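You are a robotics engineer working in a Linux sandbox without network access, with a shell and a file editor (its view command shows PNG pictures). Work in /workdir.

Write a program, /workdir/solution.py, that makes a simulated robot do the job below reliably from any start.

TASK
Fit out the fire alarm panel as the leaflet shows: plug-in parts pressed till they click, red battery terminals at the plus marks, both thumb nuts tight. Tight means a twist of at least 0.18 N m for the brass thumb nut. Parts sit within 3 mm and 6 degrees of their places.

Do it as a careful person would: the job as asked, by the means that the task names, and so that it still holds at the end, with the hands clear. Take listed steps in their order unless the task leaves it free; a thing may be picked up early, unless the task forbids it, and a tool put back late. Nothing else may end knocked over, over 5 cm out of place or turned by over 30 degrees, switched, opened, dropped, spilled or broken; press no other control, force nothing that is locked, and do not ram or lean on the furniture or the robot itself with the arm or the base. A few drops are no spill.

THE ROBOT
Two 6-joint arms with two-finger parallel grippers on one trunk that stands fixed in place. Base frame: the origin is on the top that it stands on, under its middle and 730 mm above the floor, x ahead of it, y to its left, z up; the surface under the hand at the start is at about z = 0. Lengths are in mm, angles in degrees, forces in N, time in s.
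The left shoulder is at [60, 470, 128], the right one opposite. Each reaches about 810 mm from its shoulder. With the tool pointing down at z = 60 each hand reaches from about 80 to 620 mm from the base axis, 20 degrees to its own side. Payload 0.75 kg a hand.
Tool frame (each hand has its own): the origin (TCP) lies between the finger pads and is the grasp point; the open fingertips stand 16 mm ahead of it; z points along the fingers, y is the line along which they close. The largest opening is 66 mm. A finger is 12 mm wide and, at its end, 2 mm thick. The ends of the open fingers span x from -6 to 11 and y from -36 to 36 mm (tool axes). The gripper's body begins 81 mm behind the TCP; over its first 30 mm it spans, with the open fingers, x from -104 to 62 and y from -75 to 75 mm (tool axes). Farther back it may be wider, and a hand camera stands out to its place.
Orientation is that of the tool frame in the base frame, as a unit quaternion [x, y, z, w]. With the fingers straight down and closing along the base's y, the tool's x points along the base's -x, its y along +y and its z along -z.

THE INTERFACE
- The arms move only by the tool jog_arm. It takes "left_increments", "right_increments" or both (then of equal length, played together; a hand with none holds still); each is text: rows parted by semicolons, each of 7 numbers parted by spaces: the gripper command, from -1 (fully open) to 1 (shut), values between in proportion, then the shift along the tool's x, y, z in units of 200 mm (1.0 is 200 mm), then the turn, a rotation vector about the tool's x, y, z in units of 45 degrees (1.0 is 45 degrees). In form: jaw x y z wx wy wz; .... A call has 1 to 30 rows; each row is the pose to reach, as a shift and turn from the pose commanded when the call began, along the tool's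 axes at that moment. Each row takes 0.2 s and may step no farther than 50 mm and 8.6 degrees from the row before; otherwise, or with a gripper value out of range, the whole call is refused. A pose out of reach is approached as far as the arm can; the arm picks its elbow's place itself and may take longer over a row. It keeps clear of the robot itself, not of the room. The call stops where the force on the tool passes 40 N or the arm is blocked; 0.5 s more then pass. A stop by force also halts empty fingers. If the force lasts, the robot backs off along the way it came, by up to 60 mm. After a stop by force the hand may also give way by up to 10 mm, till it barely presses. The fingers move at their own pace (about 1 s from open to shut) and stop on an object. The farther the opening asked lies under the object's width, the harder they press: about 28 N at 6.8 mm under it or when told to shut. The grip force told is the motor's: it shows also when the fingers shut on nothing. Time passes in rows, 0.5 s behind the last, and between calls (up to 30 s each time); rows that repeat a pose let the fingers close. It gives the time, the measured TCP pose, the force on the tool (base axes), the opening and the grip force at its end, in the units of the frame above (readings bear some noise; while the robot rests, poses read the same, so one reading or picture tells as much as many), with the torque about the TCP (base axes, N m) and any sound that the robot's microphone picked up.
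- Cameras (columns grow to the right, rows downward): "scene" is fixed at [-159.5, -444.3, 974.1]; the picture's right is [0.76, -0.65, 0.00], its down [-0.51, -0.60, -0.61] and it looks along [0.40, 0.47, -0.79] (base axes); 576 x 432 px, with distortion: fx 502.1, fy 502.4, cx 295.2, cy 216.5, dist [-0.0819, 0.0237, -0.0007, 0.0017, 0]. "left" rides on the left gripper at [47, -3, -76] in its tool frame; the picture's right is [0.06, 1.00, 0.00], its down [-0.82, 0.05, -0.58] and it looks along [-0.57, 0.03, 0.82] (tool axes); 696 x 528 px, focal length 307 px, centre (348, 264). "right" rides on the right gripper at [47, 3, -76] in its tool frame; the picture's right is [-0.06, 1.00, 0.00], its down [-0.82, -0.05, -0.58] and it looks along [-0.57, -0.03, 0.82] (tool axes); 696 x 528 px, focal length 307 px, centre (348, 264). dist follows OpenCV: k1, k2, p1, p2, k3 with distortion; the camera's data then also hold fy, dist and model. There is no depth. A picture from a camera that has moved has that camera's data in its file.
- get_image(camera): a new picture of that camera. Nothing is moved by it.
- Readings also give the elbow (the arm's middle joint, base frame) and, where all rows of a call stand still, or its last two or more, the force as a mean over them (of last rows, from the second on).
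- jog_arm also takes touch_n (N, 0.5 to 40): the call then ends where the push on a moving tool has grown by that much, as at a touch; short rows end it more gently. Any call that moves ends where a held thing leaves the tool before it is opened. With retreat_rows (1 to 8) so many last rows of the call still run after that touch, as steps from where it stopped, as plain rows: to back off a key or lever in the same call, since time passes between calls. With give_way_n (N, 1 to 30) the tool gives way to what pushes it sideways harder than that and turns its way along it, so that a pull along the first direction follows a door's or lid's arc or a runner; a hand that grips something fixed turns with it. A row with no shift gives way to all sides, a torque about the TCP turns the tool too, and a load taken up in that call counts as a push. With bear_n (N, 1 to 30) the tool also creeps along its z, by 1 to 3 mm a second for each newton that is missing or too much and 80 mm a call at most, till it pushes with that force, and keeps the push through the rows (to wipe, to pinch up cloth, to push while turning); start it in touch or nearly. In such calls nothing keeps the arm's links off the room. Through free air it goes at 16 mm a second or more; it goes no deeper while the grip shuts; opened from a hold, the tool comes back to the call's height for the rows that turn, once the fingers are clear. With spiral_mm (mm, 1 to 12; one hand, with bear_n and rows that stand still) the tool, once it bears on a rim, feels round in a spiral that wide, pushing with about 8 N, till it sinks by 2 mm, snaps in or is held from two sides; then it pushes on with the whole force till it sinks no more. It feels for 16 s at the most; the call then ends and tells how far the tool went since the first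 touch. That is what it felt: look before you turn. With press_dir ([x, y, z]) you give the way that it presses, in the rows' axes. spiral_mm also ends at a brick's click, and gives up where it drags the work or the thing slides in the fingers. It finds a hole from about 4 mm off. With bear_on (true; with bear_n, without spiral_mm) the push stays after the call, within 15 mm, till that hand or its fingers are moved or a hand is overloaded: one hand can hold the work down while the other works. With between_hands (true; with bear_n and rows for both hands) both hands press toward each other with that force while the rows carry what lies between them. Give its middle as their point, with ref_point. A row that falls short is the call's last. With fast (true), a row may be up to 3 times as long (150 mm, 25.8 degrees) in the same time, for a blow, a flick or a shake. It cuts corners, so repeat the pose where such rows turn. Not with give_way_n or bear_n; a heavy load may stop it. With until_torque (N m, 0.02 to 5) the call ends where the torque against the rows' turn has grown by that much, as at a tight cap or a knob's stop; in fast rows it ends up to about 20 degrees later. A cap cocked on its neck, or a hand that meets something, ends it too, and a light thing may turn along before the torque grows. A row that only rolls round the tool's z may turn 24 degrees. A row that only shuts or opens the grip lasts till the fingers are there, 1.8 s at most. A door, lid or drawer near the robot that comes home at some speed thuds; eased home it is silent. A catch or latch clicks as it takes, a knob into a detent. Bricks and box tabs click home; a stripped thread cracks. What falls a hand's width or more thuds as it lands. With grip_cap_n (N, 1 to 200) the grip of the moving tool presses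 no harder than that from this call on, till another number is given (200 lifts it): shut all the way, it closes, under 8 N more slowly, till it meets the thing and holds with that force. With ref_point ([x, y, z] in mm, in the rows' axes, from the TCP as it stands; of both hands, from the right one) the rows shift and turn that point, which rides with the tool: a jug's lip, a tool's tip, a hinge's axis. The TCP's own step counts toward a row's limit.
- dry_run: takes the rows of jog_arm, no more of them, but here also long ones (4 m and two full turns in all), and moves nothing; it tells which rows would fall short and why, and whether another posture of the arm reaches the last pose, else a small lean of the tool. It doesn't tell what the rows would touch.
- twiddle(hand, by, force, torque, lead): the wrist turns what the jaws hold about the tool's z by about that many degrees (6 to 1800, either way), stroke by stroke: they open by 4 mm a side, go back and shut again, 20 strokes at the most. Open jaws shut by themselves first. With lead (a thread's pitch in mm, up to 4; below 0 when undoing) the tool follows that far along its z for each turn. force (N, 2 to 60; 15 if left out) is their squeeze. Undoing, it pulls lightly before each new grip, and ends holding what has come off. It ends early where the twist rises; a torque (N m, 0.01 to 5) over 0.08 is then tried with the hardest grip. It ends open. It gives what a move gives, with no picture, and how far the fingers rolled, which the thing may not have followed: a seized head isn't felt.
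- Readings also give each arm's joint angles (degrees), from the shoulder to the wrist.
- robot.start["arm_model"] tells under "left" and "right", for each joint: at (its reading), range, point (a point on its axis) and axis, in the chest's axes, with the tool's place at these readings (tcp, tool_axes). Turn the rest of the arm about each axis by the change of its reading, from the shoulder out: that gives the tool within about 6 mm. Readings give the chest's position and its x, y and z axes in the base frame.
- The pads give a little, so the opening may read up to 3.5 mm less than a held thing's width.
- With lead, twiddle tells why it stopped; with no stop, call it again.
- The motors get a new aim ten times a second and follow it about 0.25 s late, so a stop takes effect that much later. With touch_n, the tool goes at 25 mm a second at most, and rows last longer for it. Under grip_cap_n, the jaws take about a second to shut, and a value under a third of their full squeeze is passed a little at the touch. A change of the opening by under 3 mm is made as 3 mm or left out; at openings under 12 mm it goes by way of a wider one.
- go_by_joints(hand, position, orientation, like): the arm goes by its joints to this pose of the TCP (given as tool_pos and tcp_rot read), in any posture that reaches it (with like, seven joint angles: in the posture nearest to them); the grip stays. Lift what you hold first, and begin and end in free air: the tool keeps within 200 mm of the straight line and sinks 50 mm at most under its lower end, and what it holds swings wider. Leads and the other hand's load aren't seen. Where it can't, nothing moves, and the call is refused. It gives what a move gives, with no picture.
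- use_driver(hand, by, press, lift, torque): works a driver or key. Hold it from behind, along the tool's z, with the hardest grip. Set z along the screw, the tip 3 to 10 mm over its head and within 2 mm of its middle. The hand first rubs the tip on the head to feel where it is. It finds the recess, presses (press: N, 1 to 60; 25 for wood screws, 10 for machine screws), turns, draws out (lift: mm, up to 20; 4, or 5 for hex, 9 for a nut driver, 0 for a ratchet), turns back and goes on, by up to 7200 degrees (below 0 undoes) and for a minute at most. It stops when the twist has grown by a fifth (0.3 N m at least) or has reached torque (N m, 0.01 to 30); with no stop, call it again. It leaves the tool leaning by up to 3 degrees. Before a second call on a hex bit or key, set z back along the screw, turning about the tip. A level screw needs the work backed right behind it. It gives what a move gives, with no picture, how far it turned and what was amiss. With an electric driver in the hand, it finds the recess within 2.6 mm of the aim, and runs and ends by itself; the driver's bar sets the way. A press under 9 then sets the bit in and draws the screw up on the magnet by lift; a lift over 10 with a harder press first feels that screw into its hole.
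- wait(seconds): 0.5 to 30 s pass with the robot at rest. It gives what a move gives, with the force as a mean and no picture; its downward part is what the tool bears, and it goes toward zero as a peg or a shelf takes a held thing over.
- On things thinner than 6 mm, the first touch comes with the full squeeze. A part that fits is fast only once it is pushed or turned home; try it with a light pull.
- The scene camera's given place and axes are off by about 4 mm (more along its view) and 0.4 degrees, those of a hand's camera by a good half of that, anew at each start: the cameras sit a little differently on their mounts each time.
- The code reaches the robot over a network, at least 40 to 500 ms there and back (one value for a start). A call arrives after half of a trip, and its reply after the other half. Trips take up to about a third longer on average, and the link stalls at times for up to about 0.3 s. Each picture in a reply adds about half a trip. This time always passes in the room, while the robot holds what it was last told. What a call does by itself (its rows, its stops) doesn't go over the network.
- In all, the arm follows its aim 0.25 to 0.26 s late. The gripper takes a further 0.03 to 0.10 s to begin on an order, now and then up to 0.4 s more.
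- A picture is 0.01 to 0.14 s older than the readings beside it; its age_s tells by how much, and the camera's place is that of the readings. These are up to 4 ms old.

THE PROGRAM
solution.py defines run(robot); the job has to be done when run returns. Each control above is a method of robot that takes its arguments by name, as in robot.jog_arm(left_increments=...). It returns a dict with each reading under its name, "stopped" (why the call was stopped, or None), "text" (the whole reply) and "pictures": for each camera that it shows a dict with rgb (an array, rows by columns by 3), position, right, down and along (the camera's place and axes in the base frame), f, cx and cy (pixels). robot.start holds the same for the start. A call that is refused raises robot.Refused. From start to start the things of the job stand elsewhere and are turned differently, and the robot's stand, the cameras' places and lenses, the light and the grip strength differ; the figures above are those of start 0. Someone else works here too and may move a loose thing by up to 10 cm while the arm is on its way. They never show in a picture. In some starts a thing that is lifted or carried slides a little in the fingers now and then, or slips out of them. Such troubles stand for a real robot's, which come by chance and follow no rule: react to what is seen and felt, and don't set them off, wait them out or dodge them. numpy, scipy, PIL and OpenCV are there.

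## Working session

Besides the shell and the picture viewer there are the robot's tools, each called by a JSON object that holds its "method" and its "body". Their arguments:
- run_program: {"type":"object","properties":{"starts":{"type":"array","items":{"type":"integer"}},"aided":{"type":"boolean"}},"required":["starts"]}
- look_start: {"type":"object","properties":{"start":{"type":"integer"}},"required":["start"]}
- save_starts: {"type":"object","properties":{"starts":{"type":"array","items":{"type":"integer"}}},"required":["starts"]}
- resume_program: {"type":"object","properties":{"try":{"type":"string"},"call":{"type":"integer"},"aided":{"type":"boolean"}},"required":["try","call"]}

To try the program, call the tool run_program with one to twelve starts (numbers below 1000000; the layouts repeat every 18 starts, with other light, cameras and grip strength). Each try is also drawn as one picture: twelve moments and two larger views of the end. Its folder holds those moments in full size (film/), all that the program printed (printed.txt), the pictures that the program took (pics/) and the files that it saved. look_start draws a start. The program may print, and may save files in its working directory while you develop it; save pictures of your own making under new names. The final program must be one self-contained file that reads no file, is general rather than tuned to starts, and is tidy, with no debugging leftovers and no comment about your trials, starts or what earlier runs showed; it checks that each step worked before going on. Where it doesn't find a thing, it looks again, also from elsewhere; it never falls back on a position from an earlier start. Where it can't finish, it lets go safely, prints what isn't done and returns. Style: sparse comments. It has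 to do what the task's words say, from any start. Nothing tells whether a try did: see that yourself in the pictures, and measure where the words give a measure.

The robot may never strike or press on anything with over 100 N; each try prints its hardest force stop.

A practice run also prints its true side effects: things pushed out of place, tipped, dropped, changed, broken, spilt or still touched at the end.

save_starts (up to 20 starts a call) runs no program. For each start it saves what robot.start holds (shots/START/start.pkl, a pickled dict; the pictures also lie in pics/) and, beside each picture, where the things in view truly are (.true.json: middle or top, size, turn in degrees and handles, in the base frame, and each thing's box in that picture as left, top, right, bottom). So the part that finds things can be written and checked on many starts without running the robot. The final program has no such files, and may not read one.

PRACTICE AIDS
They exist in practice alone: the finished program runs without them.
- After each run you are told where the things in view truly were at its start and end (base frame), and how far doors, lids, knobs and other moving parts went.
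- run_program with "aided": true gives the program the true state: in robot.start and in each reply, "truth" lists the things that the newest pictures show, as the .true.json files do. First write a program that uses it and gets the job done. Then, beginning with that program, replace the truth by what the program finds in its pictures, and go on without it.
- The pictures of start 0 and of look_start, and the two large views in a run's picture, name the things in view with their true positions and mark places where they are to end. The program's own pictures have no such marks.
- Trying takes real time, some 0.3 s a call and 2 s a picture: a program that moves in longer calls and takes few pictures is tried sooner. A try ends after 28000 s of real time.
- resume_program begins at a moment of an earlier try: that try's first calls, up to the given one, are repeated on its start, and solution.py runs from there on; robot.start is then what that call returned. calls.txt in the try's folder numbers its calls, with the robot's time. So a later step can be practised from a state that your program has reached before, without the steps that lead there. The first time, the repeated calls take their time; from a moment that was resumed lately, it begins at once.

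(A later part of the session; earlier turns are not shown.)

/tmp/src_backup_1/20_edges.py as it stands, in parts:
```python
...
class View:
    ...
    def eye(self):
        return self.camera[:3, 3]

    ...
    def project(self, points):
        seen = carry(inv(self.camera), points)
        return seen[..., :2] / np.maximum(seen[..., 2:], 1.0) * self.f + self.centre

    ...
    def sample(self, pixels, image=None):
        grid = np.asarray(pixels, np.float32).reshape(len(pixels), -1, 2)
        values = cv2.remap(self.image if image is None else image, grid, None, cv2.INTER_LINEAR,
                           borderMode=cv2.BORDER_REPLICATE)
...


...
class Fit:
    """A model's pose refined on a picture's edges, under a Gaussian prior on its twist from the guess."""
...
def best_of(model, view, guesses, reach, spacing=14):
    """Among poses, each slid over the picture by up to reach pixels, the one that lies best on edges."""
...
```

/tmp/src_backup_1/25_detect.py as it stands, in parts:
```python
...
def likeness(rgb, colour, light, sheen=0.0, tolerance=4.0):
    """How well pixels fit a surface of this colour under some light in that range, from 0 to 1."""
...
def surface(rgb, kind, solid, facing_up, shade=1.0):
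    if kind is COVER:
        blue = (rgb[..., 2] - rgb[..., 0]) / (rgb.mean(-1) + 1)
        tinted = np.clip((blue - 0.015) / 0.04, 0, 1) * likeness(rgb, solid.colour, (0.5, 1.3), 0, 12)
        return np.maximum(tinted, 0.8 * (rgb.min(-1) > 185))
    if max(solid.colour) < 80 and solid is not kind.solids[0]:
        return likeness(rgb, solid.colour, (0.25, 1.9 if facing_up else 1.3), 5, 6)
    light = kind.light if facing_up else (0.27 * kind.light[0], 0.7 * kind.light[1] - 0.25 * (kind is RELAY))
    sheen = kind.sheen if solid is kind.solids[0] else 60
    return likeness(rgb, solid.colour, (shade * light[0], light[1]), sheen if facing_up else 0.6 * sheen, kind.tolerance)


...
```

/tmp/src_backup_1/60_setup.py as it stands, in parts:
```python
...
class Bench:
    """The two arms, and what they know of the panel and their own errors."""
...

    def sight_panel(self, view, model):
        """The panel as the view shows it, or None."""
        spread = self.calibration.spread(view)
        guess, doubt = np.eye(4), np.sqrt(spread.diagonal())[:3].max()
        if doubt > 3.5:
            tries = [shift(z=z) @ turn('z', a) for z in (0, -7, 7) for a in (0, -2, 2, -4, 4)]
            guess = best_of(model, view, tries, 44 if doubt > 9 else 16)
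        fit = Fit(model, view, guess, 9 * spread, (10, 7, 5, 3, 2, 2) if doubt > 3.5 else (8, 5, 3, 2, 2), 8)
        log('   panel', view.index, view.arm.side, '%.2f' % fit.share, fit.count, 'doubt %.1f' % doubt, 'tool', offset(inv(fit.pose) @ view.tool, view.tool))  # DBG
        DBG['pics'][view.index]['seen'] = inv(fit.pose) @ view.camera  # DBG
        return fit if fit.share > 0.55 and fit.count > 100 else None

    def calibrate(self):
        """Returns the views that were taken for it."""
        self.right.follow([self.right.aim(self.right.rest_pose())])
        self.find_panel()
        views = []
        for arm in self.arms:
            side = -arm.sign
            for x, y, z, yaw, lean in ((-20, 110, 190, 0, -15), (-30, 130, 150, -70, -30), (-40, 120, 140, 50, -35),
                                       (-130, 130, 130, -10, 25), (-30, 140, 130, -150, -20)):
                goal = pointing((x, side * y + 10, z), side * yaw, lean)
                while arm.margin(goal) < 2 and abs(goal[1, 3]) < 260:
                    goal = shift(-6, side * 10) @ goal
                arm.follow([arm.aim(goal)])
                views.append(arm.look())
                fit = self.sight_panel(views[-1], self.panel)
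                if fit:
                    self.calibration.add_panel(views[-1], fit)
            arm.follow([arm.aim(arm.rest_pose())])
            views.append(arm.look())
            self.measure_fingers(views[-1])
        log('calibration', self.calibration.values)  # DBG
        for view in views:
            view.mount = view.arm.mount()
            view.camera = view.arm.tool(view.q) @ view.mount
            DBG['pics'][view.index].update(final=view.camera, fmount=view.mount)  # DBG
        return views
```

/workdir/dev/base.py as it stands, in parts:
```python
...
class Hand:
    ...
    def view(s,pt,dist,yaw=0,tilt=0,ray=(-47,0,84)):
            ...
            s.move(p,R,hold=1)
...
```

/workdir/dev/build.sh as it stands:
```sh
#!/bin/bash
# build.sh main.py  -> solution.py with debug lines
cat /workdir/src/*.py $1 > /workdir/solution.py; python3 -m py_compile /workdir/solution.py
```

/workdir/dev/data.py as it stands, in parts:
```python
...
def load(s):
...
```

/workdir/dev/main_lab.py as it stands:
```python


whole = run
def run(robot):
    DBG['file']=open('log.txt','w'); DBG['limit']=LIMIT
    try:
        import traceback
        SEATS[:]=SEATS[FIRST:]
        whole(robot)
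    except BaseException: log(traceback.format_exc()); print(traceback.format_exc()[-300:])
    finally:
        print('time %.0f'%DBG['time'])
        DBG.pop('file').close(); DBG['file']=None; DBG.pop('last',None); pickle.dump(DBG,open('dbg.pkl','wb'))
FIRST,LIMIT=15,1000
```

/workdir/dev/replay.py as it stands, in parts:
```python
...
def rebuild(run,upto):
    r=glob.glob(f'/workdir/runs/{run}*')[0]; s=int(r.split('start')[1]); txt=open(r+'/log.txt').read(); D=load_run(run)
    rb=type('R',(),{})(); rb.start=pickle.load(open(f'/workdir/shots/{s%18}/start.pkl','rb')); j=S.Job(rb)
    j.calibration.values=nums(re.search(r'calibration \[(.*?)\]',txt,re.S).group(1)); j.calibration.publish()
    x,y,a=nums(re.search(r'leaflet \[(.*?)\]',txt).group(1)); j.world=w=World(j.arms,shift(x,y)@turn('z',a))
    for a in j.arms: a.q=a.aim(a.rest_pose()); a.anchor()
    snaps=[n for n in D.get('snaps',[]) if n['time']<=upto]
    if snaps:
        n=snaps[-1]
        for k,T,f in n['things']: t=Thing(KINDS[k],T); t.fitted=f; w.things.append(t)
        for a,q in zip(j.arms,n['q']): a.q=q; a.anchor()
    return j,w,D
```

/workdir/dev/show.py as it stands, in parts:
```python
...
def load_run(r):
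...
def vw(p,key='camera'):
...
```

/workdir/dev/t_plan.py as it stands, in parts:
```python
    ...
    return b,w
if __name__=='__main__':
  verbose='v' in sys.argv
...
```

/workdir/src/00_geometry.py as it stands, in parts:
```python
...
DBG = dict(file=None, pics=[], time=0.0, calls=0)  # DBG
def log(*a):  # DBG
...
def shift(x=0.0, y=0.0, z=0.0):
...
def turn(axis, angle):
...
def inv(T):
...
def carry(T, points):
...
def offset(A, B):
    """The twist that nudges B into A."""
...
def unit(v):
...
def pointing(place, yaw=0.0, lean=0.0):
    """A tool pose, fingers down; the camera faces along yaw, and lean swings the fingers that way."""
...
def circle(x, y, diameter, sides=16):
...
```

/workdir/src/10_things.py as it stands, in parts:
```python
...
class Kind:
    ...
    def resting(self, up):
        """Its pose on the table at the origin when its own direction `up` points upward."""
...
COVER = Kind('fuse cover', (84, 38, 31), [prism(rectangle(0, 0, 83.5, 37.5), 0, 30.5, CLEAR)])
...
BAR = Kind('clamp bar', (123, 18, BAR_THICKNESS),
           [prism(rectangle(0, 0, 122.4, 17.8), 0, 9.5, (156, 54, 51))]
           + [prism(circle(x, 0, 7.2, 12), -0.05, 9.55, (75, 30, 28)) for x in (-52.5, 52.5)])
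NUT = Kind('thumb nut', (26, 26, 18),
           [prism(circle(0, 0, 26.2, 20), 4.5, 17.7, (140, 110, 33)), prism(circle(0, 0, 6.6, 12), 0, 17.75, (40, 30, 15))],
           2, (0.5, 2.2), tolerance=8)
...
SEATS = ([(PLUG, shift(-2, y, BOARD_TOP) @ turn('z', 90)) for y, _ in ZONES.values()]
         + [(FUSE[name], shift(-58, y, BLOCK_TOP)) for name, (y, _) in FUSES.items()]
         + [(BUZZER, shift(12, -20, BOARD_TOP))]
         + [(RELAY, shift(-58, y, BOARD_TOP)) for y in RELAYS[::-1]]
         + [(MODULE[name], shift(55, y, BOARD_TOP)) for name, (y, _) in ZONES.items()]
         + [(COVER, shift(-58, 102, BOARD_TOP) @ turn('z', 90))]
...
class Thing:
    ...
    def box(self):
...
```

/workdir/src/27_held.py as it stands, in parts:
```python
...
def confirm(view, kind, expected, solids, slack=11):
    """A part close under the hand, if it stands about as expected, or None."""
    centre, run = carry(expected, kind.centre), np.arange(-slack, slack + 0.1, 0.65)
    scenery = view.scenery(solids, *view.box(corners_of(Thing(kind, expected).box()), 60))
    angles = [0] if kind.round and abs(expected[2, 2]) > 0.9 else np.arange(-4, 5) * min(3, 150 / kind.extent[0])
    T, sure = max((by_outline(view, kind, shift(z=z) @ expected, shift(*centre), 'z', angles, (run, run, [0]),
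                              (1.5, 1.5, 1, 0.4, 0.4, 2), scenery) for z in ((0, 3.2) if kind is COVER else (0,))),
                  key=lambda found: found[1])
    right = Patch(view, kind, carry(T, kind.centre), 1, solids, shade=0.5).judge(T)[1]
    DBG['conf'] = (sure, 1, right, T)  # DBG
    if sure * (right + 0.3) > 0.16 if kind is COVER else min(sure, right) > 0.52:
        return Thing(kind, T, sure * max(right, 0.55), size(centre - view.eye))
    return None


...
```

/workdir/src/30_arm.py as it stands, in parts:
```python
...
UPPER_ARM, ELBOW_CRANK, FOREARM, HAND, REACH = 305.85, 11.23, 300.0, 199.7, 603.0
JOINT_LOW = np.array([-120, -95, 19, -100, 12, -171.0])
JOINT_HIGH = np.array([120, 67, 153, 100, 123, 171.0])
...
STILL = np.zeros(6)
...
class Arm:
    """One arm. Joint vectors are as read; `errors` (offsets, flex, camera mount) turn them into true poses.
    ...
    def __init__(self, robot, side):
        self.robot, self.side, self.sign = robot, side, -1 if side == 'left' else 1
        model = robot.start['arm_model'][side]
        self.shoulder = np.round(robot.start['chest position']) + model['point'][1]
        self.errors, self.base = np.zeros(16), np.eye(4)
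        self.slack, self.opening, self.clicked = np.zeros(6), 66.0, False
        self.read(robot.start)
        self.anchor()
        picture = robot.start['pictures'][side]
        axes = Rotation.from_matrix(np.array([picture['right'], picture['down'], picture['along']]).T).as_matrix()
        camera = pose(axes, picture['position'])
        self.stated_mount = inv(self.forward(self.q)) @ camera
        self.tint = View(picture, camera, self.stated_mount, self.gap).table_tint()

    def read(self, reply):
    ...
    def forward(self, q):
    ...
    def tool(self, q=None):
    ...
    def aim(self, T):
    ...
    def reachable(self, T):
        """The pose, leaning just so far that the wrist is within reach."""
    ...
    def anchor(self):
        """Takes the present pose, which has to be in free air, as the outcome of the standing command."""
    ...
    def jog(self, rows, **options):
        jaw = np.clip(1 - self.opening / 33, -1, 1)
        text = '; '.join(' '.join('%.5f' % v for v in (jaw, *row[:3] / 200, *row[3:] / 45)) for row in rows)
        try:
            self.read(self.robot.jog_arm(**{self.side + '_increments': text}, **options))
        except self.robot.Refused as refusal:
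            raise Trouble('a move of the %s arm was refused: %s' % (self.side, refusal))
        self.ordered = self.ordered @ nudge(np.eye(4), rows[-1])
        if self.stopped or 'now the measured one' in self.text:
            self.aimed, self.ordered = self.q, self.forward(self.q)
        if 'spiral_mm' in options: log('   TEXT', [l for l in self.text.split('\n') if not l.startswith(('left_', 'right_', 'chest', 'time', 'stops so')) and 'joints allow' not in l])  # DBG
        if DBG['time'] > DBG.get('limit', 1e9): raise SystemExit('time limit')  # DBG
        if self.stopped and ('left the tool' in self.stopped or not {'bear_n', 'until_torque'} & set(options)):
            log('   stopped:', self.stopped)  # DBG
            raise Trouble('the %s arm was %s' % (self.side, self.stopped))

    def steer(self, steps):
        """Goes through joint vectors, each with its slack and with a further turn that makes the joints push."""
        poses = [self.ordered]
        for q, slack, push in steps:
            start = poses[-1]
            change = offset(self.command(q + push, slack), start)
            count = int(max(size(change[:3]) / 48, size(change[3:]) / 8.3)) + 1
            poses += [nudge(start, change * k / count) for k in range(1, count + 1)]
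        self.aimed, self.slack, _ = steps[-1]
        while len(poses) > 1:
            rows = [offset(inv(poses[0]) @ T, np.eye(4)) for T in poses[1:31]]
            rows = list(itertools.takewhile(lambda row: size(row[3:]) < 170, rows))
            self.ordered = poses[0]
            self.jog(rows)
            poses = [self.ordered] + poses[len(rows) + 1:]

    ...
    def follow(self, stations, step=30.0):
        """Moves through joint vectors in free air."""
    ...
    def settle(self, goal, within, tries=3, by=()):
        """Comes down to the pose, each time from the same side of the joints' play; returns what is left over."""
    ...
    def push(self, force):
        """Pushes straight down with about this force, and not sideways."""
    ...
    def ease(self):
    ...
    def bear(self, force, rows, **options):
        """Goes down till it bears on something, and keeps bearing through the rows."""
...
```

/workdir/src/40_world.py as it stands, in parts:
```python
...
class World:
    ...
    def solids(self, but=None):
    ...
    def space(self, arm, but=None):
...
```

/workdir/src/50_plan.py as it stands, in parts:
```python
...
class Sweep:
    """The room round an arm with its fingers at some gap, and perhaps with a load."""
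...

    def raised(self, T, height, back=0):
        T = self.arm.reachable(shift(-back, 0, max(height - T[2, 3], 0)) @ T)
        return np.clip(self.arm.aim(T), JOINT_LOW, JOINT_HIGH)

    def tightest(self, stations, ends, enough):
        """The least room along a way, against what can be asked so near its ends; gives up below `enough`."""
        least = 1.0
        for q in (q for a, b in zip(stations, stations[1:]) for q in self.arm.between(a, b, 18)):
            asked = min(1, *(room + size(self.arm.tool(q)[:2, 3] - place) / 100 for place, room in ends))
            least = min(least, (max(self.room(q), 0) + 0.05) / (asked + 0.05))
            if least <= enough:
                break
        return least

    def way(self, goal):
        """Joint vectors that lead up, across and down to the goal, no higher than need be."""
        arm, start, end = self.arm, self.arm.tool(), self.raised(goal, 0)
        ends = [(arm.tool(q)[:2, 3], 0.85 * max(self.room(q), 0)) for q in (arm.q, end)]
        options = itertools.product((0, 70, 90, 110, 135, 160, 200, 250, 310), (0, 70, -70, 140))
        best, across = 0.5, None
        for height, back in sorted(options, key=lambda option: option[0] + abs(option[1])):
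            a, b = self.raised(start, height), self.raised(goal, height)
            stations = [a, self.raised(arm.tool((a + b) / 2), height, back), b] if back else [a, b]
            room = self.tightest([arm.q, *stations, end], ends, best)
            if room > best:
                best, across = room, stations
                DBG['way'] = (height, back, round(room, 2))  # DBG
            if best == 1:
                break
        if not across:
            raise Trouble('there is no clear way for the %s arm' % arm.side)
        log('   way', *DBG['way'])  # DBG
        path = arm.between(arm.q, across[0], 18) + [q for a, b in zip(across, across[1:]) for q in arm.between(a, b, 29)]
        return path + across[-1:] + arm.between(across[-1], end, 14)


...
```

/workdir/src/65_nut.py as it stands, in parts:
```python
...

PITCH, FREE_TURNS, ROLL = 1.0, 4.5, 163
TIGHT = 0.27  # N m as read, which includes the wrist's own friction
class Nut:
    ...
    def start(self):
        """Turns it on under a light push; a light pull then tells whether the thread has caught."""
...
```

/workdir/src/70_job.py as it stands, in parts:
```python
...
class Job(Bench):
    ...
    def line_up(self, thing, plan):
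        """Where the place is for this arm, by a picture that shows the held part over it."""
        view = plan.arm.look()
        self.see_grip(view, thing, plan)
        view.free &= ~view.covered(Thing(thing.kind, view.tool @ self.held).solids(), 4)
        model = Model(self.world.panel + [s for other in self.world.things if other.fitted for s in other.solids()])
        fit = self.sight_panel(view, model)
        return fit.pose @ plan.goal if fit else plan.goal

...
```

```bash
cd /workdir && cat > /tmp/t2.py <<'EOF'
import sys; sys.path.insert(0,'/workdir/dev')
from replay import *
j,w,D=rebuild('015_start1814',260)
print([b[0][:3,3] for b in w.stands[:1]])
ims=[]
for i in (25,31,32,34):
    v=vw(D['pics'][i]); c=np.array([-362.5,-82.9,9]) 
    if i==25: c=v.tool[:3,3]*[1,1,0]+[0,0,9]
    for up in ((0,0,1),(0,0,-1)):
        G=shift(*c[:2])@NUT.resting(up); s=confirm(v,NUT,G,w.solids()); print(i,up,bool(s),np.array(DBG['conf'][:3]),carry(DBG['conf'][3],NUT.centre))
        if up[2]>0: T=DBG['conf'][3]
    uv=v.project(carry(T,np.c_[circle(0,0,17,6),np.full(6,17.7)])); print(v.sample(uv[None])[0].round().tolist())
    x,y=v.project(carry(T,NUT.centre)).astype(int); im=np.clip(v.image[y-70:y+70,x-70:x+70,::-1],0,255).astype(np.uint8); ims.append(cv2.resize(im,None,fx=2,fy=2,interpolation=cv2.INTER_CUBIC))
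cv2.imwrite('/tmp/m.png',np.hstack(ims))
EOF
export OMP_NUM_THREADS=1 OPENBLAS_NUM_THREADS=1; python3 /tmp/t2.py; tail -3 runs/015_start1814/printed.txt | cut -c1-300;  tail -5 runs/015_start1814/log.txt | cut -c1-200; grep "panel" runs/015_start1803/log.txt | cut -c1-120
```

```text
[array([-389.78,    0.92,    0.  ])]
25 (0, 0, 1) True [0.83 1.   0.94] [-156.87 -113.68    7.98]
25 (0, 0, -1) True [0.66 1.   0.91] [-156.55 -113.28   10.67]
[[146.0, 111.0, 35.0], [126.0, 95.0, 31.0], [109.0, 81.0, 24.0], [98.0, 73.0, 22.0], [119.0, 90.0, 29.0], [144.0, 109.0, 36.0]]
31 (0, 0, 1) False [0.93 1.   0.52] [-362.57  -82.89    8.91]
31 (0, 0, -1) True [0.67 1.   0.52] [-362.57  -82.88   11.63]
[[229.0, 179.0, 62.0], [258.0, 215.0, 87.0], [261.0, 252.0, 160.0], [260.0, 250.0, 154.0], [260.0, 232.0, 114.0], [216.0, 167.0, 56.0]]
32 (0, 0, 1) False [0.96 1.   0.46] [-362.42  -82.86    9.08]
32 (0, 0, -1) False [0.67 1.   0.46] [-362.45  -82.86   11.74]
[[242.0, 192.0, 68.0], [256.0, 216.0, 92.0], [260.0, 251.0, 162.0], [258.0, 247.0, 151.0], [257.0, 234.0, 118.0], [234.0, 184.0, 63.0]]
34 (0, 0, 1) False [0.86 1.   0.12] [-362.77  -82.48    9.3 ]
34 (0, 0, -1) False [0.63 1.   0.11] [-362.79  -82.46   12.2 ]
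[[265.0, 238.0, 117.0], [266.0, 251.0, 174.0], [265.0, 251.0, 166.0], [265.0, 251.0, 147.0], [264.0, 250.0, 146.0], [266.0, 242.0, 125.0]]
Stopped because there is no clear way for the right arm. Not done: fit the thumb nut; tighten the thumb nuts.
time 424
397/153    way 0 0 1.0
409/156    hover 34 None None
409/156 TROUBLE the thumb nut is not where it was
412/157 survey right [-219.8   -19.27  169.24] 128.5 ['thumb nut']
412/157    way 0 0 1.0
7/7    panel 1 left 0.80 992 doubt 2.5 tool [ 0.68  0.28  0.19 -0.29 -0.2   0.47]
10/9    panel 2 left 0.81 817 doubt 2.8 tool [2.23 0.52 1.03 0.26 0.55 0.25]
15/11    panel 3 left 0.80 951 doubt 2.0 tool [ 1.1   0.77  0.34 -0.14 -0.09  0.29]
18/13    panel 4 left 0.89 787 doubt 1.8 tool [ 1.05  1.   -1.08  0.4   0.07  0.31]
24/15    panel 5 left 0.88 872 doubt 1.3 tool [ 0.62 -1.35  0.2   0.3   0.1   0.11]
33/19    panel 7 right 0.58 920 doubt 32.7 tool [-6.61  6.45  4.59  0.09  1.43  4.  ]
38/21    panel 8 right 0.86 784 doubt 3.7 tool [  2.7  -10.39  -1.06   1.7    3.96  -1.35]
43/23    panel 9 right 0.38 1184 doubt 2.1 tool [  6.55 -15.12  -3.07   4.12   3.17  -0.3 ]
47/25    panel 10 right 0.57 897 doubt 2.9 tool [ 5.26 -7.36  0.79  0.3   1.62 -0.11]
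53/27    panel 11 right 0.83 941 doubt 1.7 tool [-8.31 -1.71  0.54  0.03 -1.61  0.05]
152/52    panel 19 right 0.43 811 doubt 0.7 tool [ 2.27 -6.14 -0.48  2.7   0.25 -0.65]
172/60    panel 20 right 0.75 912 doubt 0.8 tool [ 3.27 -6.57  2.39  2.19  0.7  -0.34]
184/67    panel 21 right 0.77 851 doubt 0.7 tool [ 3.37 -6.06  2.5   2.06  0.58 -0.31]
208/78    panel 23 right 0.65 632 doubt 0.7 tool [ 2.31 -4.49  3.34  1.07  0.13 -0.51]
219/85    panel 24 right 0.17 554 doubt 0.7 tool [ 1.49  0.18  0.02 -0.32 -1.47 -0.18]
244/95    panel 26 right 0.73 676 doubt 0.8 tool [ 1.8  -1.68  2.37  0.42 -0.27 -0.29]
260/103    panel 27 right 0.66 719 doubt 0.7 tool [ 2.57 -2.01  2.62  0.47 -0.17 -0.46]
283/113    panel 29 right 0.78 1143 doubt 0.9 tool [-0.33 -3.41  2.76  1.3  -0.54 -0.15]
353/149    panel 30 right 0.82 883 doubt 0.8 tool [-0.28 -4.79  2.73  1.64 -0.3  -0.19]
386/161    panel 33 right 0.64 791 doubt 0.9 tool [-2.08 -2.06  2.78  0.87 -1.12 -0.41]
483/210    panel 34 right 0.66 735 doubt 0.8 tool [-1.96 -2.12  3.43  0.7  -0.73 -0.29]
```

View /tmp/m.png

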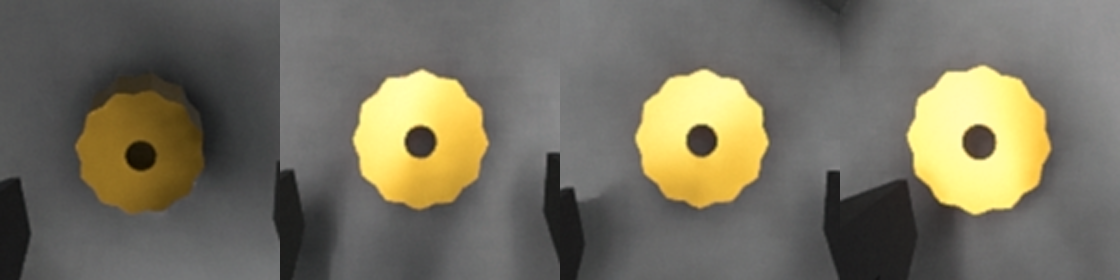

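```bash
cd /workdir && cat > dev/t_cal.py <<'EOF'
# replays the calibration of recorded runs with the present code
import sys,re,io; sys.path.insert(0,'/workdir/dev')
from replay import *
def bench(run):
    r=glob.glob(f'/workdir/runs/{run}')[0]; s=int(r.split('start')[1]); D=load_run(run); P=D['pics']
    rb=type('R',(),{})(); rb.start=pickle.load(open(f'/workdir/shots/{s%18}/start.pkl','rb')); b=S.Job(rb)
    for a in b.arms:
        p=next(p for p in P if p['side']==a.side); a.stated_mount=p['mount']; a.tint=p['tint']
    it=iter(P); S.DBG['pics']=[]
    def get(camera):
        p=next(it); assert p['side']==camera; a=getattr(b,camera); a.q=p['q']; a.gap=p['gap']
        return {'pictures':{camera:{'rgb':cv2.imread(p['file'])[...,::-1],**p['pic']}}}
    rb.get_image=get; S.Arm.follow=lambda *a,**k: None
    return b,D
if __name__=='__main__':
    for run in [a for a in sys.argv[1:] if a!='v']:
        b,D=bench(run); f=S.DBG['file']=io.StringIO()
        try: b.calibrate()
        except Exception as e: print('EXC',repr(e))
        L=f.getvalue()
        if 'v' in sys.argv: print(L)
        print(run,' '.join(l.split()[2]+':'+l.split()[4] for l in L.split('\n') if ' panel ' in l),flush=True)
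EOF
grep -h " panel " runs/01[0-5]*/log.txt | awk '$3<=12 && $1+0<70 {print $5}' | sort | uniq -c | tr '\n' ' '; echo; grep -h " panel " runs/01[2-5]*/log.txt | awk '$3>12 {print $5}' | cut -c1-3| sort | uniq -c | tr '\n' ' '; echo; export OMP_NUM_THREADS=1 OPENBLAS_NUM_THREADS=1; python3 dev/t_cal.py 015_start1803; ls runs | tr '\n' ' '
```

```text
      1 0.27       1 0.38       1 0.47       1 0.54       1 0.57       1 0.58       1 0.61       1 0.73       4 0.74      10 0.75       9 0.76       8 0.77      25 0.78      40 0.79      46 0.80      33 0.81      14 0.82      16 0.83      20 0.84      28 0.85       9 0.86      13 0.87      13 0.88      15 0.89      13 0.90      11 0.91      15 0.92       9 0.93       1 0.94 
      2 0.1       2 0.4      11 0.5      80 0.6     401 0.7     163 0.8 
015_start1803 1:0.80 2:0.81 3:0.80 4:0.89 5:0.88 7:0.58 8:0.86 9:0.38 10:0.57 11:0.83
002_start1 003_start0 004_start0 005_start0 006_start0 006_start1 006_start2 007_start0 007_start1 007_start2 007_start3 007_start4 007_start5 007_start6 007_start7 007_start8 008_start10 008_start11 008_start12 008_start13 008_start14 008_start15 008_start16 008_start17 008_start9 009_start0 010_start0 011_start1 011_start2 011_start3 011_start4 011_start5 011_start6 012_start0 012_start1 012_start10 012_start11 012_start12 012_start2 012_start3 012_start4 012_start5 012_start7 012_start8 012_start9 013_start0 013_start3 014_start0 014_start1 014_start10 014_start11 014_start12 014_start13 014_start2 014_start3 014_start4 014_start5 014_start6 014_start7 015_start1800 015_start1803 015_start1805 015_start1806 015_start1809 015_start1814 
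```

```bash
cd /workdir && cp -r src old/src_015 && python3 - <<'EOF'
import re
p='src/60_setup.py'; s=open(p).read()
a=s.index('    def sight_panel'); b=s.index('    def calibrate')
s=s[:a]+'''    def sight_panel(self, view, model, enough):
        """The panel as the view shows it, or None. The search widens till it fits well."""
        spread, fits = self.calibration.spread(view), []
        doubt = np.sqrt(spread.diagonal())[:3].max()
        turned = [shift(z=z) @ turn('z', a) for z in (0, -7, 7) for a in (0, -2, 2, -4, 4)]
        tilted = [T @ turn(axis, a) for T in turned for axis in 'xy' for a in (-4, 4)]
        for guesses, reach in (([], 0), (turned, 16), (turned, 44), (tilted, 44))[int(doubt > 3.5) + int(doubt > 9):]:
            guess = best_of(model, view, guesses, reach) if guesses else np.eye(4)
            for reaches in [(10, 7, 5, 3, 2, 2)] * 3 if guesses else [(8, 5, 3, 2, 2)]:
                fits.append(Fit(model, view, guess, 9 * spread + bool(fits) * np.diag([9, 9, 9, 1, 1, 1]), reaches, 8))
                guess = fits[-1].pose
                if fits[-1].share > enough + 0.05:
                    break
            fit = max(fits, key=lambda fit: fit.share * (fit.count > 100))
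            if fit.share > enough + 0.05:
                break
        log('   panel', view.index, view.arm.side, '%.2f' % fit.share, fit.count, len(fits), 'doubt %.1f' % doubt, 'tool', offset(inv(fit.pose) @ view.tool, view.tool))  # DBG
        DBG['pics'][view.index]['seen'] = inv(fit.pose) @ view.camera  # DBG
        return fit if fit.share > enough and fit.count > 100 else None

'''+s[b:]
s=s.replace("fit = self.sight_panel(views[-1], self.panel)\n","fit = self.sight_panel(views[-1], self.panel, 0.68)\n")
open(p,'w').write(s)
p='src/70_job.py'; s=open(p).read()
s=s.replace("fit = self.sight_panel(view, model)","fit = self.sight_panel(view, model, 0.54)")
open(p,'w').write(s)
EOF
dev/build.sh dev/main_lab.py; export OMP_NUM_THREADS=1 OPENBLAS_NUM_THREADS=1; for f in runs/01[0-5]*/log.txt; do awk -v f=$f '/ panel /&&$3<=12 && $1+0<70 && $5<0.72 {print f,$3,$5}' $f; done;  time python3 dev/t_cal.py 015_start1803 v | cut -c1-150
```

```text
runs/011_start3/log.txt 7 0.61
runs/012_start3/log.txt 7 0.47
runs/014_start3/log.txt 7 0.54
runs/014_start6/log.txt 8 0.27
runs/015_start1803/log.txt 7 0.58
runs/015_start1803/log.txt 9 0.38
runs/015_start1803/log.txt 10 0.57
0/3 board (393.28076171875, 58.59927749633789) (179.0665283203125, 186.9779510498047) 2.12422776222229
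0/3 first fit 0.9110225763612217 753
0/4    panel 1 left 0.80 992 1 doubt 2.5 tool [ 0.68  0.28  0.19 -0.29 -0.2   0.47]
0/5    panel 2 left 0.81 817 1 doubt 2.8 tool [2.23 0.52 1.03 0.26 0.55 0.25]
0/6    panel 3 left 0.80 951 1 doubt 2.0 tool [ 1.1   0.77  0.34 -0.14 -0.09  0.29]
0/7    panel 4 left 0.89 787 1 doubt 1.8 tool [ 1.05  1.   -1.08  0.4   0.07  0.31]
0/8    panel 5 left 0.88 872 1 doubt 1.3 tool [ 0.62 -1.35  0.2   0.3   0.1   0.11]
0/9 fingers left 0.9548872180451128 133 [ 1.48 -0.5  -3.38]
0/10    panel 7 right 0.84 937 2 doubt 32.7 tool [ 1.03 -1.48  6.67  2.68  3.55  3.57]
0/11    panel 8 right 0.84 798 1 doubt 3.6 tool [-3.7  -2.58  0.19 -0.39  0.84 -0.26]
0/12    panel 9 right 0.83 1159 1 doubt 2.1 tool [ 0.49 -1.46 -0.01 -0.11  0.35 -0.26]
0/13    panel 10 right 0.86 723 1 doubt 2.0 tool [ 0.6  -1.84 -1.25  0.03 -0.3  -0.01]
0/14    panel 11 right 0.92 790 1 doubt 1.4 tool [-0.31  1.56  0.18 -0.04  0.12 -0.19]
0/15 fingers right 1.0 132 [ 0.56  2.29 -3.52]
0/15 calibration [386.75   0.8    1.1   -0.32   0.21  -0.12   0.47  -0.71   0.31  -1.93  -0.04   0.02  -0.16   0.24   2.17  -0.46  -3.19   0.25   0.02
  -0.43  -0.22   1.05   2.37  -3.5   -0.37  -0.29  -0.16]

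015_start1803 1:0.80 2:0.81 3:0.80 4:0.89 5:0.88 7:0.84 8:0.84 9:0.83 10:0.86 11:0.92
real	0m3.205s
user	0m2.944s
sys	0m0.299s
```

```bash
cd /workdir && export OMP_NUM_THREADS=1 OPENBLAS_NUM_THREADS=1 && python3 dev/t_cal.py 011_start3 012_start3 014_start3 014_start6 014_start1 015_start1806 && python3 - <<'EOF'
def sub(p,a,b,n=1):
    s=open(p).read(); assert s.count(a)>=1,(p,a); open(p,'w').write(s.replace(a,b) if n==0 else s.replace(a,b,n))
A='src/30_arm.py'
sub(A,'''        if 'spiral_mm' in options: log(''','''        if self.q[2] < ELBOW_CRANK + 3:
            self.bend_elbow()
        if 'spiral_mm' in options: log(''')
sub(A,'''    def steer(self, steps):''','''    def bend_elbow(self):
        """An elbow that gets quite straight may go on to the wrong side, and would stay there."""
        q, stopped = self.aim(self.reachable(self.tool())), self.stopped
        T = self.forward(q)
        log('   ELBOW', self.q, q)  # DBG
        try:
            self.read(self.robot.go_by_joints(hand=self.side, position=T[:3, 3].tolist(), like=np.insert(q, 2, 0).tolist(),
                                              orientation=Rotation.from_matrix(T[:3, :3]).as_quat().tolist()))
            self.aimed, self.ordered, self.slack, self.stopped = self.q, T, np.zeros(6), stopped
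        except self.robot.Refused as refusal:
            print('The %s elbow stays straight: %s' % (self.side, refusal))
        log('   ELBOW now', self.q, self.force, self.text[:300])  # DBG

    def steer(self, steps):''')
P='src/50_plan.py'
s=open(P).read(); a=s.index('    def raised('); b=s.index('    def tightest')
s=s[:a]+'''    def raised(self, T, height):
        T = self.arm.reachable(shift(z=max(height - T[2, 3], 0)) @ T)
        return np.clip(self.arm.aim(T), JOINT_LOW, JOINT_HIGH)

    def crossings(self, start, goal):
        """Stations between two poses: direct ways from the lowest up, then ever wider detours."""
        heights, dice = (0, 70, 90, 110, 135, 160, 200, 250, 310), np.random.default_rng(0)
        for height in heights:
            yield [self.raised(start, height), self.raised(goal, height)]
        for spread in np.linspace(40, 130, 250):
            a, b = (self.raised(T, dice.choice(heights[:7])) for T in (start, goal))
            shares = np.sort(dice.uniform(-0.3, 1.3, dice.integers(1, 3)).clip(0, 1))
            stations = [shift(*dice.normal(0, spread, 2)) @ self.arm.tool(a + (b - a) * share) for share in shares]
            yield [a, *(self.raised(T, dice.choice(heights[1:7])) for T in stations), b]

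'''+s[b:]
a=s.index('        options = itertools.product((0, 70, 90'); b=s.index("        if not across:")
s=s[:a]+'''        best, across = 0.5, None
        for count, stations in enumerate(self.crossings(start, goal)):
            room = self.tightest([arm.q, *stations, end], ends, best)
            if room > best:
                best, across = room, stations
                DBG['way'] = (count, round(room, 2))  # DBG
            if best >= (1 if count < 60 else 0.85):
                break
'''+s[b:]
open(P,'w').write(s)
D='src/25_detect.py'
sub(D,'''    light = kind.light if facing_up''','''    if kind is NUT and facing_up:
        glare = (rgb[..., 1] > 195) & (rgb[..., 0] - rgb[..., 2] > 55)
        return np.maximum(likeness(rgb, solid.colour, (shade * kind.light[0], kind.light[1]), kind.sheen, kind.tolerance), glare)
    light = kind.light if facing_up''')
H='src/27_held.py'
sub(H,"if kind is COVER else min(sure, right) > 0.52:","if kind is COVER else min(sure, right) > 0.52 or sure > 0.85 and right > 0.25:")
sub('src/65_nut.py','FREE_TURNS, ROLL = 1.0, 4.5','FREE_TURNS, ROLL = 1.0, 5.3')
EOF
cat > dev/main_elbow.py <<'EOF'


def run(robot):
    DBG['file']=open('log.txt','w')
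    try:
        import traceback
        b=Bench(robot); a=b.right
        for x,y in ((420,-100),(380,-300),(440,-30)):
            T=a.reachable(pointing((x,y,150),0)); a.follow([a.aim(T)]); a.settle(T,1,1)
            a.bear(5,[STILL]*2); a.ease(); h=a.tool()[2,3]
            for _ in range(3):
                a.push(-7); log('free pull',a.q,a.tool()[2,3]-h,a.force)
            a.ease()
        for k in range(3):
            q=a.aim(a.reachable(pointing((460,-10,150),0))); a.follow([q]); log('at',a.q)
            d=a.tool()[:3,:3].T@unit(a.tool()[:3,3]-a.shoulder)
            a.jog([np.r_[d*s,0,0,0] for s in (3,6,9)]); log('out',a.q,offset(a.tool(),a.forward(q)))
            a.follow([q]); log('back',a.q)
        q=a.q.copy(); q[1]+=(q[2]-5)/2; q[4]+=(q[2]-5)/2; q[2]=5; T=a.forward(q)
        a.read(robot.go_by_joints(hand='right',position=T[:3,3].tolist(),orientation=Rotation.from_matrix(T[:3,:3]).as_quat().tolist(),like=np.insert(q,2,0).tolist())); log('flipped',a.q,a.text[:200]); a.anchor(); P=a.tool()
        a.jog([STILL]); log('unflipped',a.q,offset(a.tool(),P))
        T=pointing((380,-300,150),0); a.follow([a.aim(T)]); log('end',a.q,offset(a.tool(),T))
    except BaseException: log(traceback.format_exc()); print(traceback.format_exc()[-300:])
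EOF
dev/build.sh dev/main_elbow.py && python3 /tmp/t2.py | grep -v '^\[\[' ; cat > /tmp/t3.py <<'EOF'
import sys,time; sys.path.insert(0,'/workdir/dev')
from replay import *
j,w,D=rebuild('015_start1806',260); a=j.right; S.DBG['file']=sys.stdout
for k,seat in SEATS[15:17]: t=Thing(k,seat); t.fitted=True; w.things.append(t)
p=D['pics'][28]; a.q=p['q']; a.anchor(); held=p['held'][1]; a.gap=17
t=Thing(BAR,a.tool()@held); w.things.append(t)
goal=shift(z=31)@SEATS[17][1]@inv(held); t0=time.time()
path=Sweep(a,w.space(a,t),17,Thing(BAR,held).box(),5).way(goal); print(time.time()-t0); print(np.array([a.tool(q)[:3,3] for q in path]).round().T)
EOF
python3 /tmp/t3.py
```

```text
011_start3 1:0.78 2:0.81 3:0.77 4:0.80 5:0.84 7:0.83 8:0.84 9:0.78 10:0.84 11:0.92
012_start3 1:0.79 2:0.80 3:0.78 4:0.81 5:0.83 7:0.84 8:0.83 9:0.80 10:0.83 11:0.91
014_start3 1:0.79 2:0.80 3:0.76 4:0.81 5:0.84 7:0.86 8:0.84 9:0.78 10:0.83 11:0.91
014_start6 2:0.79 3:0.82 4:0.78 5:0.81 6:0.82 8:0.43 9:0.81 10:0.79 11:0.84 12:0.92
014_start1 1:0.78 2:0.80 3:0.78 4:0.85 5:0.87 7:0.85 8:0.85 9:0.80 10:0.83 11:0.92
015_start1806 2:0.79 3:0.81 4:0.79 5:0.91 6:0.92 8:0.89 9:0.85 10:0.81 11:0.86 12:0.94
[array([-389.78,    0.92,    0.  ])]
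25 (0, 0, 1) True [0.83 1.   0.94] [-156.87 -113.68    7.98]
25 (0, 0, -1) True [0.66 1.   0.91] [-156.55 -113.28   10.67]
31 (0, 0, 1) True [0.93 1.   0.92] [-362.57  -82.89    8.91]
31 (0, 0, -1) True [0.67 1.   0.92] [-362.57  -82.88   11.63]
32 (0, 0, 1) True [0.96 1.   0.93] [-362.42  -82.86    9.08]
32 (0, 0, -1) True [0.67 1.   0.92] [-362.45  -82.86   11.74]
34 (0, 0, 1) True [0.86 1.   0.92] [-362.77  -82.48    9.3 ]
34 (0, 0, -1) True [0.63 1.   0.92] [-362.79  -82.46   12.2 ]
0/2    way 39 0.91
0.39064979553222656
[[-300. -301. -301. -301. -300. -300. -275. -251. -227. -203. -180. -158. -156. -155. -156. -157. -159. -161. -146. -129. -113.  -96.  -80.  -63.  -47.  -31.  -15.    0.    0.    1.    2.    2.
     2.    2.    1.    0.]
 [-281. -280. -280. -280. -281. -283. -283. -284. -288. -292. -299. -308. -290. -272. -254. -236. -218. -201. -183. -167. -153. -140. -130. -121. -113. -108. -105. -103. -103. -101. -100.  -99.
   -99. -100. -101. -103.]
 [  57.   72.   88.  103.  119.  135.  139.  143.  147.  151.  156.  160.  167.  173.  179.  185.  190.  195.  201.  205.  209.  211.  212.  212.  210.  208.  204.  200.  200.  187.  174.  161.
   147.  134.  120.  107.]]
```

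{"method": "run_program", "body": {"starts": [1800]}}

```text
start 1800: the program ran to its end; ended at 48 s after 38 calls; force stops 0; side effects: none; picture: runs/016_start1800/film.png
truly, at the start (base frame, mm): standby battery middle [426.0, -213.0, 29.0], turned -86.0 degrees; standby battery middle [438.0, -320.0, 29.0], turned 113.0 degrees; red clamp bar middle [335.0, -273.0, 5.0], turned -78.0 degrees; red zone module middle [250.0, 251.0, 9.0], turned -86.0 degrees; green terminal plug middle [123.0, 151.0, 8.0], turned -147.0 degrees; yellow zone module middle [202.0, 421.0, 9.0], turned 10.0 degrees; green terminal plug middle [225.0, 95.0, 8.0], turned 14.0 degrees; green zone module middle [424.0, 292.0, 9.0], turned 109.0 degrees; green terminal plug middle [182.0, 168.0, 8.0], turned 94.0 degrees; blue zone module middle [361.0, 490.0, 9.0], turned 147.0 degrees; green terminal plug middle [201.0, 49.0, 8.0], turned -13.0 degrees; purple fuse middle [553.0, 421.0, 6.0], turned 35.0 degrees; orange fuse middle [492.0, 272.0, 6.0], turned -148.0 degrees; brown fuse middle [333.0, 308.0, 6.0], turned 118.0 degrees; white relay middle [288.0, 320.0, 11.0], turned 90.0 degrees; white relay middle [582.0, 315.0, 11.0], turned -14.0 degrees
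truly, at the end (base frame, mm): standby battery middle [426.0, -213.0, 29.0], turned -86.0 degrees; standby battery middle [438.0, -320.0, 29.0], turned 113.0 degrees; red clamp bar middle [335.0, -273.0, 5.0], turned -78.0 degrees; red zone module middle [250.0, 251.0, 9.0], turned -86.0 degrees; green terminal plug middle [123.0, 151.0, 8.0], turned -147.0 degrees; yellow zone module middle [202.0, 421.0, 9.0], turned 10.0 degrees; green terminal plug middle [225.0, 95.0, 8.0], turned 14.0 degrees; green zone module middle [424.0, 292.0, 9.0], turned 109.0 degrees; green terminal plug middle [182.0, 168.0, 8.0], turned 94.0 degrees; blue zone module middle [361.0, 490.0, 9.0], turned 147.0 degrees; green terminal plug middle [201.0, 49.0, 8.0], turned -13.0 degrees; purple fuse middle [553.0, 421.0, 6.0], turned 35.0 degrees; orange fuse middle [492.0, 272.0, 6.0], turned -148.0 degrees; brown fuse middle [333.0, 308.0, 6.0], turned 118.0 degrees; white relay middle [288.0, 320.0, 11.0], turned 90.0 degrees; white relay middle [582.0, 315.0, 11.0], turned -14.0 degrees
```

```bash
cd /workdir && cut -c1-260 runs/016_start1800/log.txt | grep -v -E "^(left|right|chest)"; cat runs/016_start1800/printed.txt | tail -3
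```

```text
3/4       settle [ 1.19  0.64 -2.57 -0.74  0.33 -0.49]
6/7 free pull [45.69 32.81 57.    0.22 89.18 45.32] 1.4008391024116804 [-1.8 -1.6 -1.8]
7/8 free pull [45.59 32.77 56.89  0.31 89.2  45.22] 2.3125123296539982 [ 2.3  2.4 -0.2]
8/9 free pull [45.6  32.4  56.69  0.49 88.86 45.12] 6.733533667741938 [ 0.8  1.1 -0.6]
13/12       settle [-0.69 -0.45  0.41  0.03 -0.33  0.01]
16/15 free pull [ 27.77   2.99 102.2    0.51  75.15  27.62] 0.9935673992971488 [-1.  -0.3 -1. ]
17/16 free pull [ 27.78   2.97 102.2    0.54  74.98  27.62] 1.1792795393315316 [ 0.5  0.3 -1.1]
18/17 free pull [ 27.77   2.59 101.97   0.59  74.96  27.66] 4.723538092503247 [ 0.  -1.  -1.2]
23/19    ELBOW [ 49.4   55.41  13.88  -1.04 104.25  49.2 ] [49.4  51.15 22.35 -1.03 99.24 49.28]
24/20    ELBOW now [49.4  53.08 23.18 -1.11 98.88 49.19] [4.4 5.8 1.4] time_s: 23.6
25/21       settle [ 2.76  2.94  7.8   0.38 -0.72  0.07]
29/24 free pull [49.12 47.54 29.93  0.32 93.9  49.29] 16.79755753360618 [3.7 2.7 0.1]
30/25 free pull [48.89 46.99 28.49  0.31 94.19 49.45] 30.456312999647366 [-0.6 -1.3 -1.3]
32/26 free pull [48.8  45.76 29.58 -0.11 92.81 49.54] 37.65039230335822 [4.1 5.8 2.1]
34/28 at [49.12 52.19 20.49  0.2  92.39 48.8 ]
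35/29    TEXT ['right hand out of reach, approached as far as the arm can: row 2 (row 2: the arm is stretched; short by 4.0 mm and 0.0 degrees)']
35/29 out [49.12 54.61 15.58  0.28 94.36 48.81] [ 1.44  5.22 12.39  1.6  -1.1   0.39]
36/30 back [49.05 49.81 30.4  -0.17 87.88 49.28]
37/31 at [48.7  49.76 23.55  0.38 91.55 48.51]
38/32    TEXT ['right hand out of reach, approached as far as the arm can: row 3 (row 3: the arm is stretched; short by 5.0 mm and 0.0 degrees)']
38/32    ELBOW [48.73 54.84 13.6   0.38 96.26 48.6 ] [48.73 50.47 22.35  0.38 91.09 48.57]
39/33    ELBOW now [48.73 53.37 21.28  0.4  91.89 48.52] [4.1 5.2 1. ] time_s: 39.1
39/33 out [48.73 53.37 21.28  0.4  91.89 48.52] [ 2.69  0.91 -5.66  0.13  0.25  0.3 ]
40/34 back [49.   52.78 23.36  0.01 91.56 49.21]
41/35 at [49.01 51.8  22.39 -0.07 92.09 48.83]
42/36    TEXT ['right hand out of reach, approached as far as the arm can: row 2 (row 2: the arm is stretched; short by 3.0 mm and 0.0 degrees)']
42/36 out [49.03 53.29 16.4  -0.08 95.01 48.69] [ 0.3   0.49 21.02  1.25 -1.28  0.3 ]
43/37 back [49.02 49.63 29.82  0.03 87.51 49.12]
44/38 flipped [49.03 56.88 17.19  0.18 94.2  49.19] time_s: 43.9
45/39 unflipped [49.04 56.94 17.02  0.18 94.3  49.19] [-0.04  0.03  0.31  0.01 -0.01  0.  ]
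48/40 end [ 27.52   2.63 102.4   -0.09  75.28  27.52] [ 1.09 -3.06 -2.57 -0.22  0.24  0.02]
```

```bash
cd /workdir && grep -h -E "NUTSEEN|SET " runs/015*/log.txt | cut -c1-150; grep -h -E " (bears|SPIRAL|above) " runs/015_start18{03,05,09,14}/log.txt | awk '{print $1,$2,$3,$4,$5,$6}' | tail -40 | paste - - - - | column -t | cut -c1-220
```

```text
135/49    SET battery [ 0.67  0.16  0.41  0.39  0.41 -0.15] [ 0.58  0.32  0.52  0.43  0.31 -0.03]
172/68    SET battery [-1.41 -1.09  0.28 -0.7  -0.28 -0.43] [-1.35 -1.46 -0.28 -0.5  -0.23 -0.42]
208/88    SET clamp bar [-0.07  1.39  0.67 -0.59  0.02  0.14] [-0.04  1.12  0.48 -0.64 -0.05  0.06]
184/67    SET battery [-0.7  -0.35  0.09 -0.05  1.43  0.03] [-1.06 -0.19  0.3   0.08  1.54 -0.01]
219/85    SET battery [-2.79  5.3  -1.17 -0.45 -0.    1.15] [-0.61  2.51  2.32  0.62  0.14  0.64]
260/103    SET clamp bar [ 0.06  1.23  0.41 -0.57  0.11 -0.16] [-0.51  1.8   0.17 -0.61  0.    0.  ]
353/149    NUTSEEN 1.1282026462350174 4.496963847225913
483/210    NUTSEEN 0.36173405741429576 6.194052246879527
153/54    SET battery [ 0.36  0.22  0.56  0.11  0.08 -0.19] [ 0.44  0.11 -0.05  0.15  0.28 -0.34]
191/71    SET battery [-0.59 -0.27  0.35 -0.17  0.7   0.67] [-1.21 -0.11 -0.19 -0.09  0.49  0.4 ]
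222/89    SET clamp bar [-0.07 -0.9   0.65 -0.61 -0.21 -0.11] [-0.42 -0.4   0.56 -0.58 -0.18  0.18]
308/133    NUTSEEN 1.9629800968478577 4.428065248294328
426/189    NUTSEEN -1.536060713840314 6.26592487276813
154/53    SET battery [ 1.72  0.36  0.93 -0.03 -1.09 -0.21] [ 1.46 -0.06 -0.26  0.01 -1.13 -0.24]
224/82    SET battery [-1.34 -0.77  0.26 -0.61 -0.14 -0.45] [-1.31 -0.83 -0.56 -0.44 -0.21 -0.39]
150/53    SET battery [ 0.17 -0.03  0.36  0.25  0.42  0.21] [-0.22  0.05  0.43  0.25  0.47  0.15]
183/70    SET battery [-0.11  0.66  0.7   0.02  0.45  0.09] [-0.46  0.71  0.36  0.14  0.48  0.1 ]
219/88    SET clamp bar [ 0.36 -2.47  1.46  0.72 -0.27 -0.1 ] [ 0.14 -2.29  1.31  0.92 -0.3  -0.08]
313/133    NUTSEEN 1.5059792862668075 4.4232949649094495
427/189    NUTSEEN -0.2973441810065367 6.3563260854069465
149/53    SET battery [ 1.14  1.01  0.55  0.32 -0.88  0.02] [ 1.02  1.11  0.31  0.37 -0.76 -0.05]
184/71    SET battery [ 1.11  0.32 -0.21  0.05  0.51  0.58] [ 0.36  0.5  -1.03  0.28  0.57  0.2 ]
218/89    SET clamp bar [-1.05 -0.59  0.98  0.05  0.39 -0.43] [-1.14 -0.42  0.65  0.02  0.27 -0.36]
310/134    NUTSEEN 0.5495186737875741 4.436553358986227bash: column: command not found
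```

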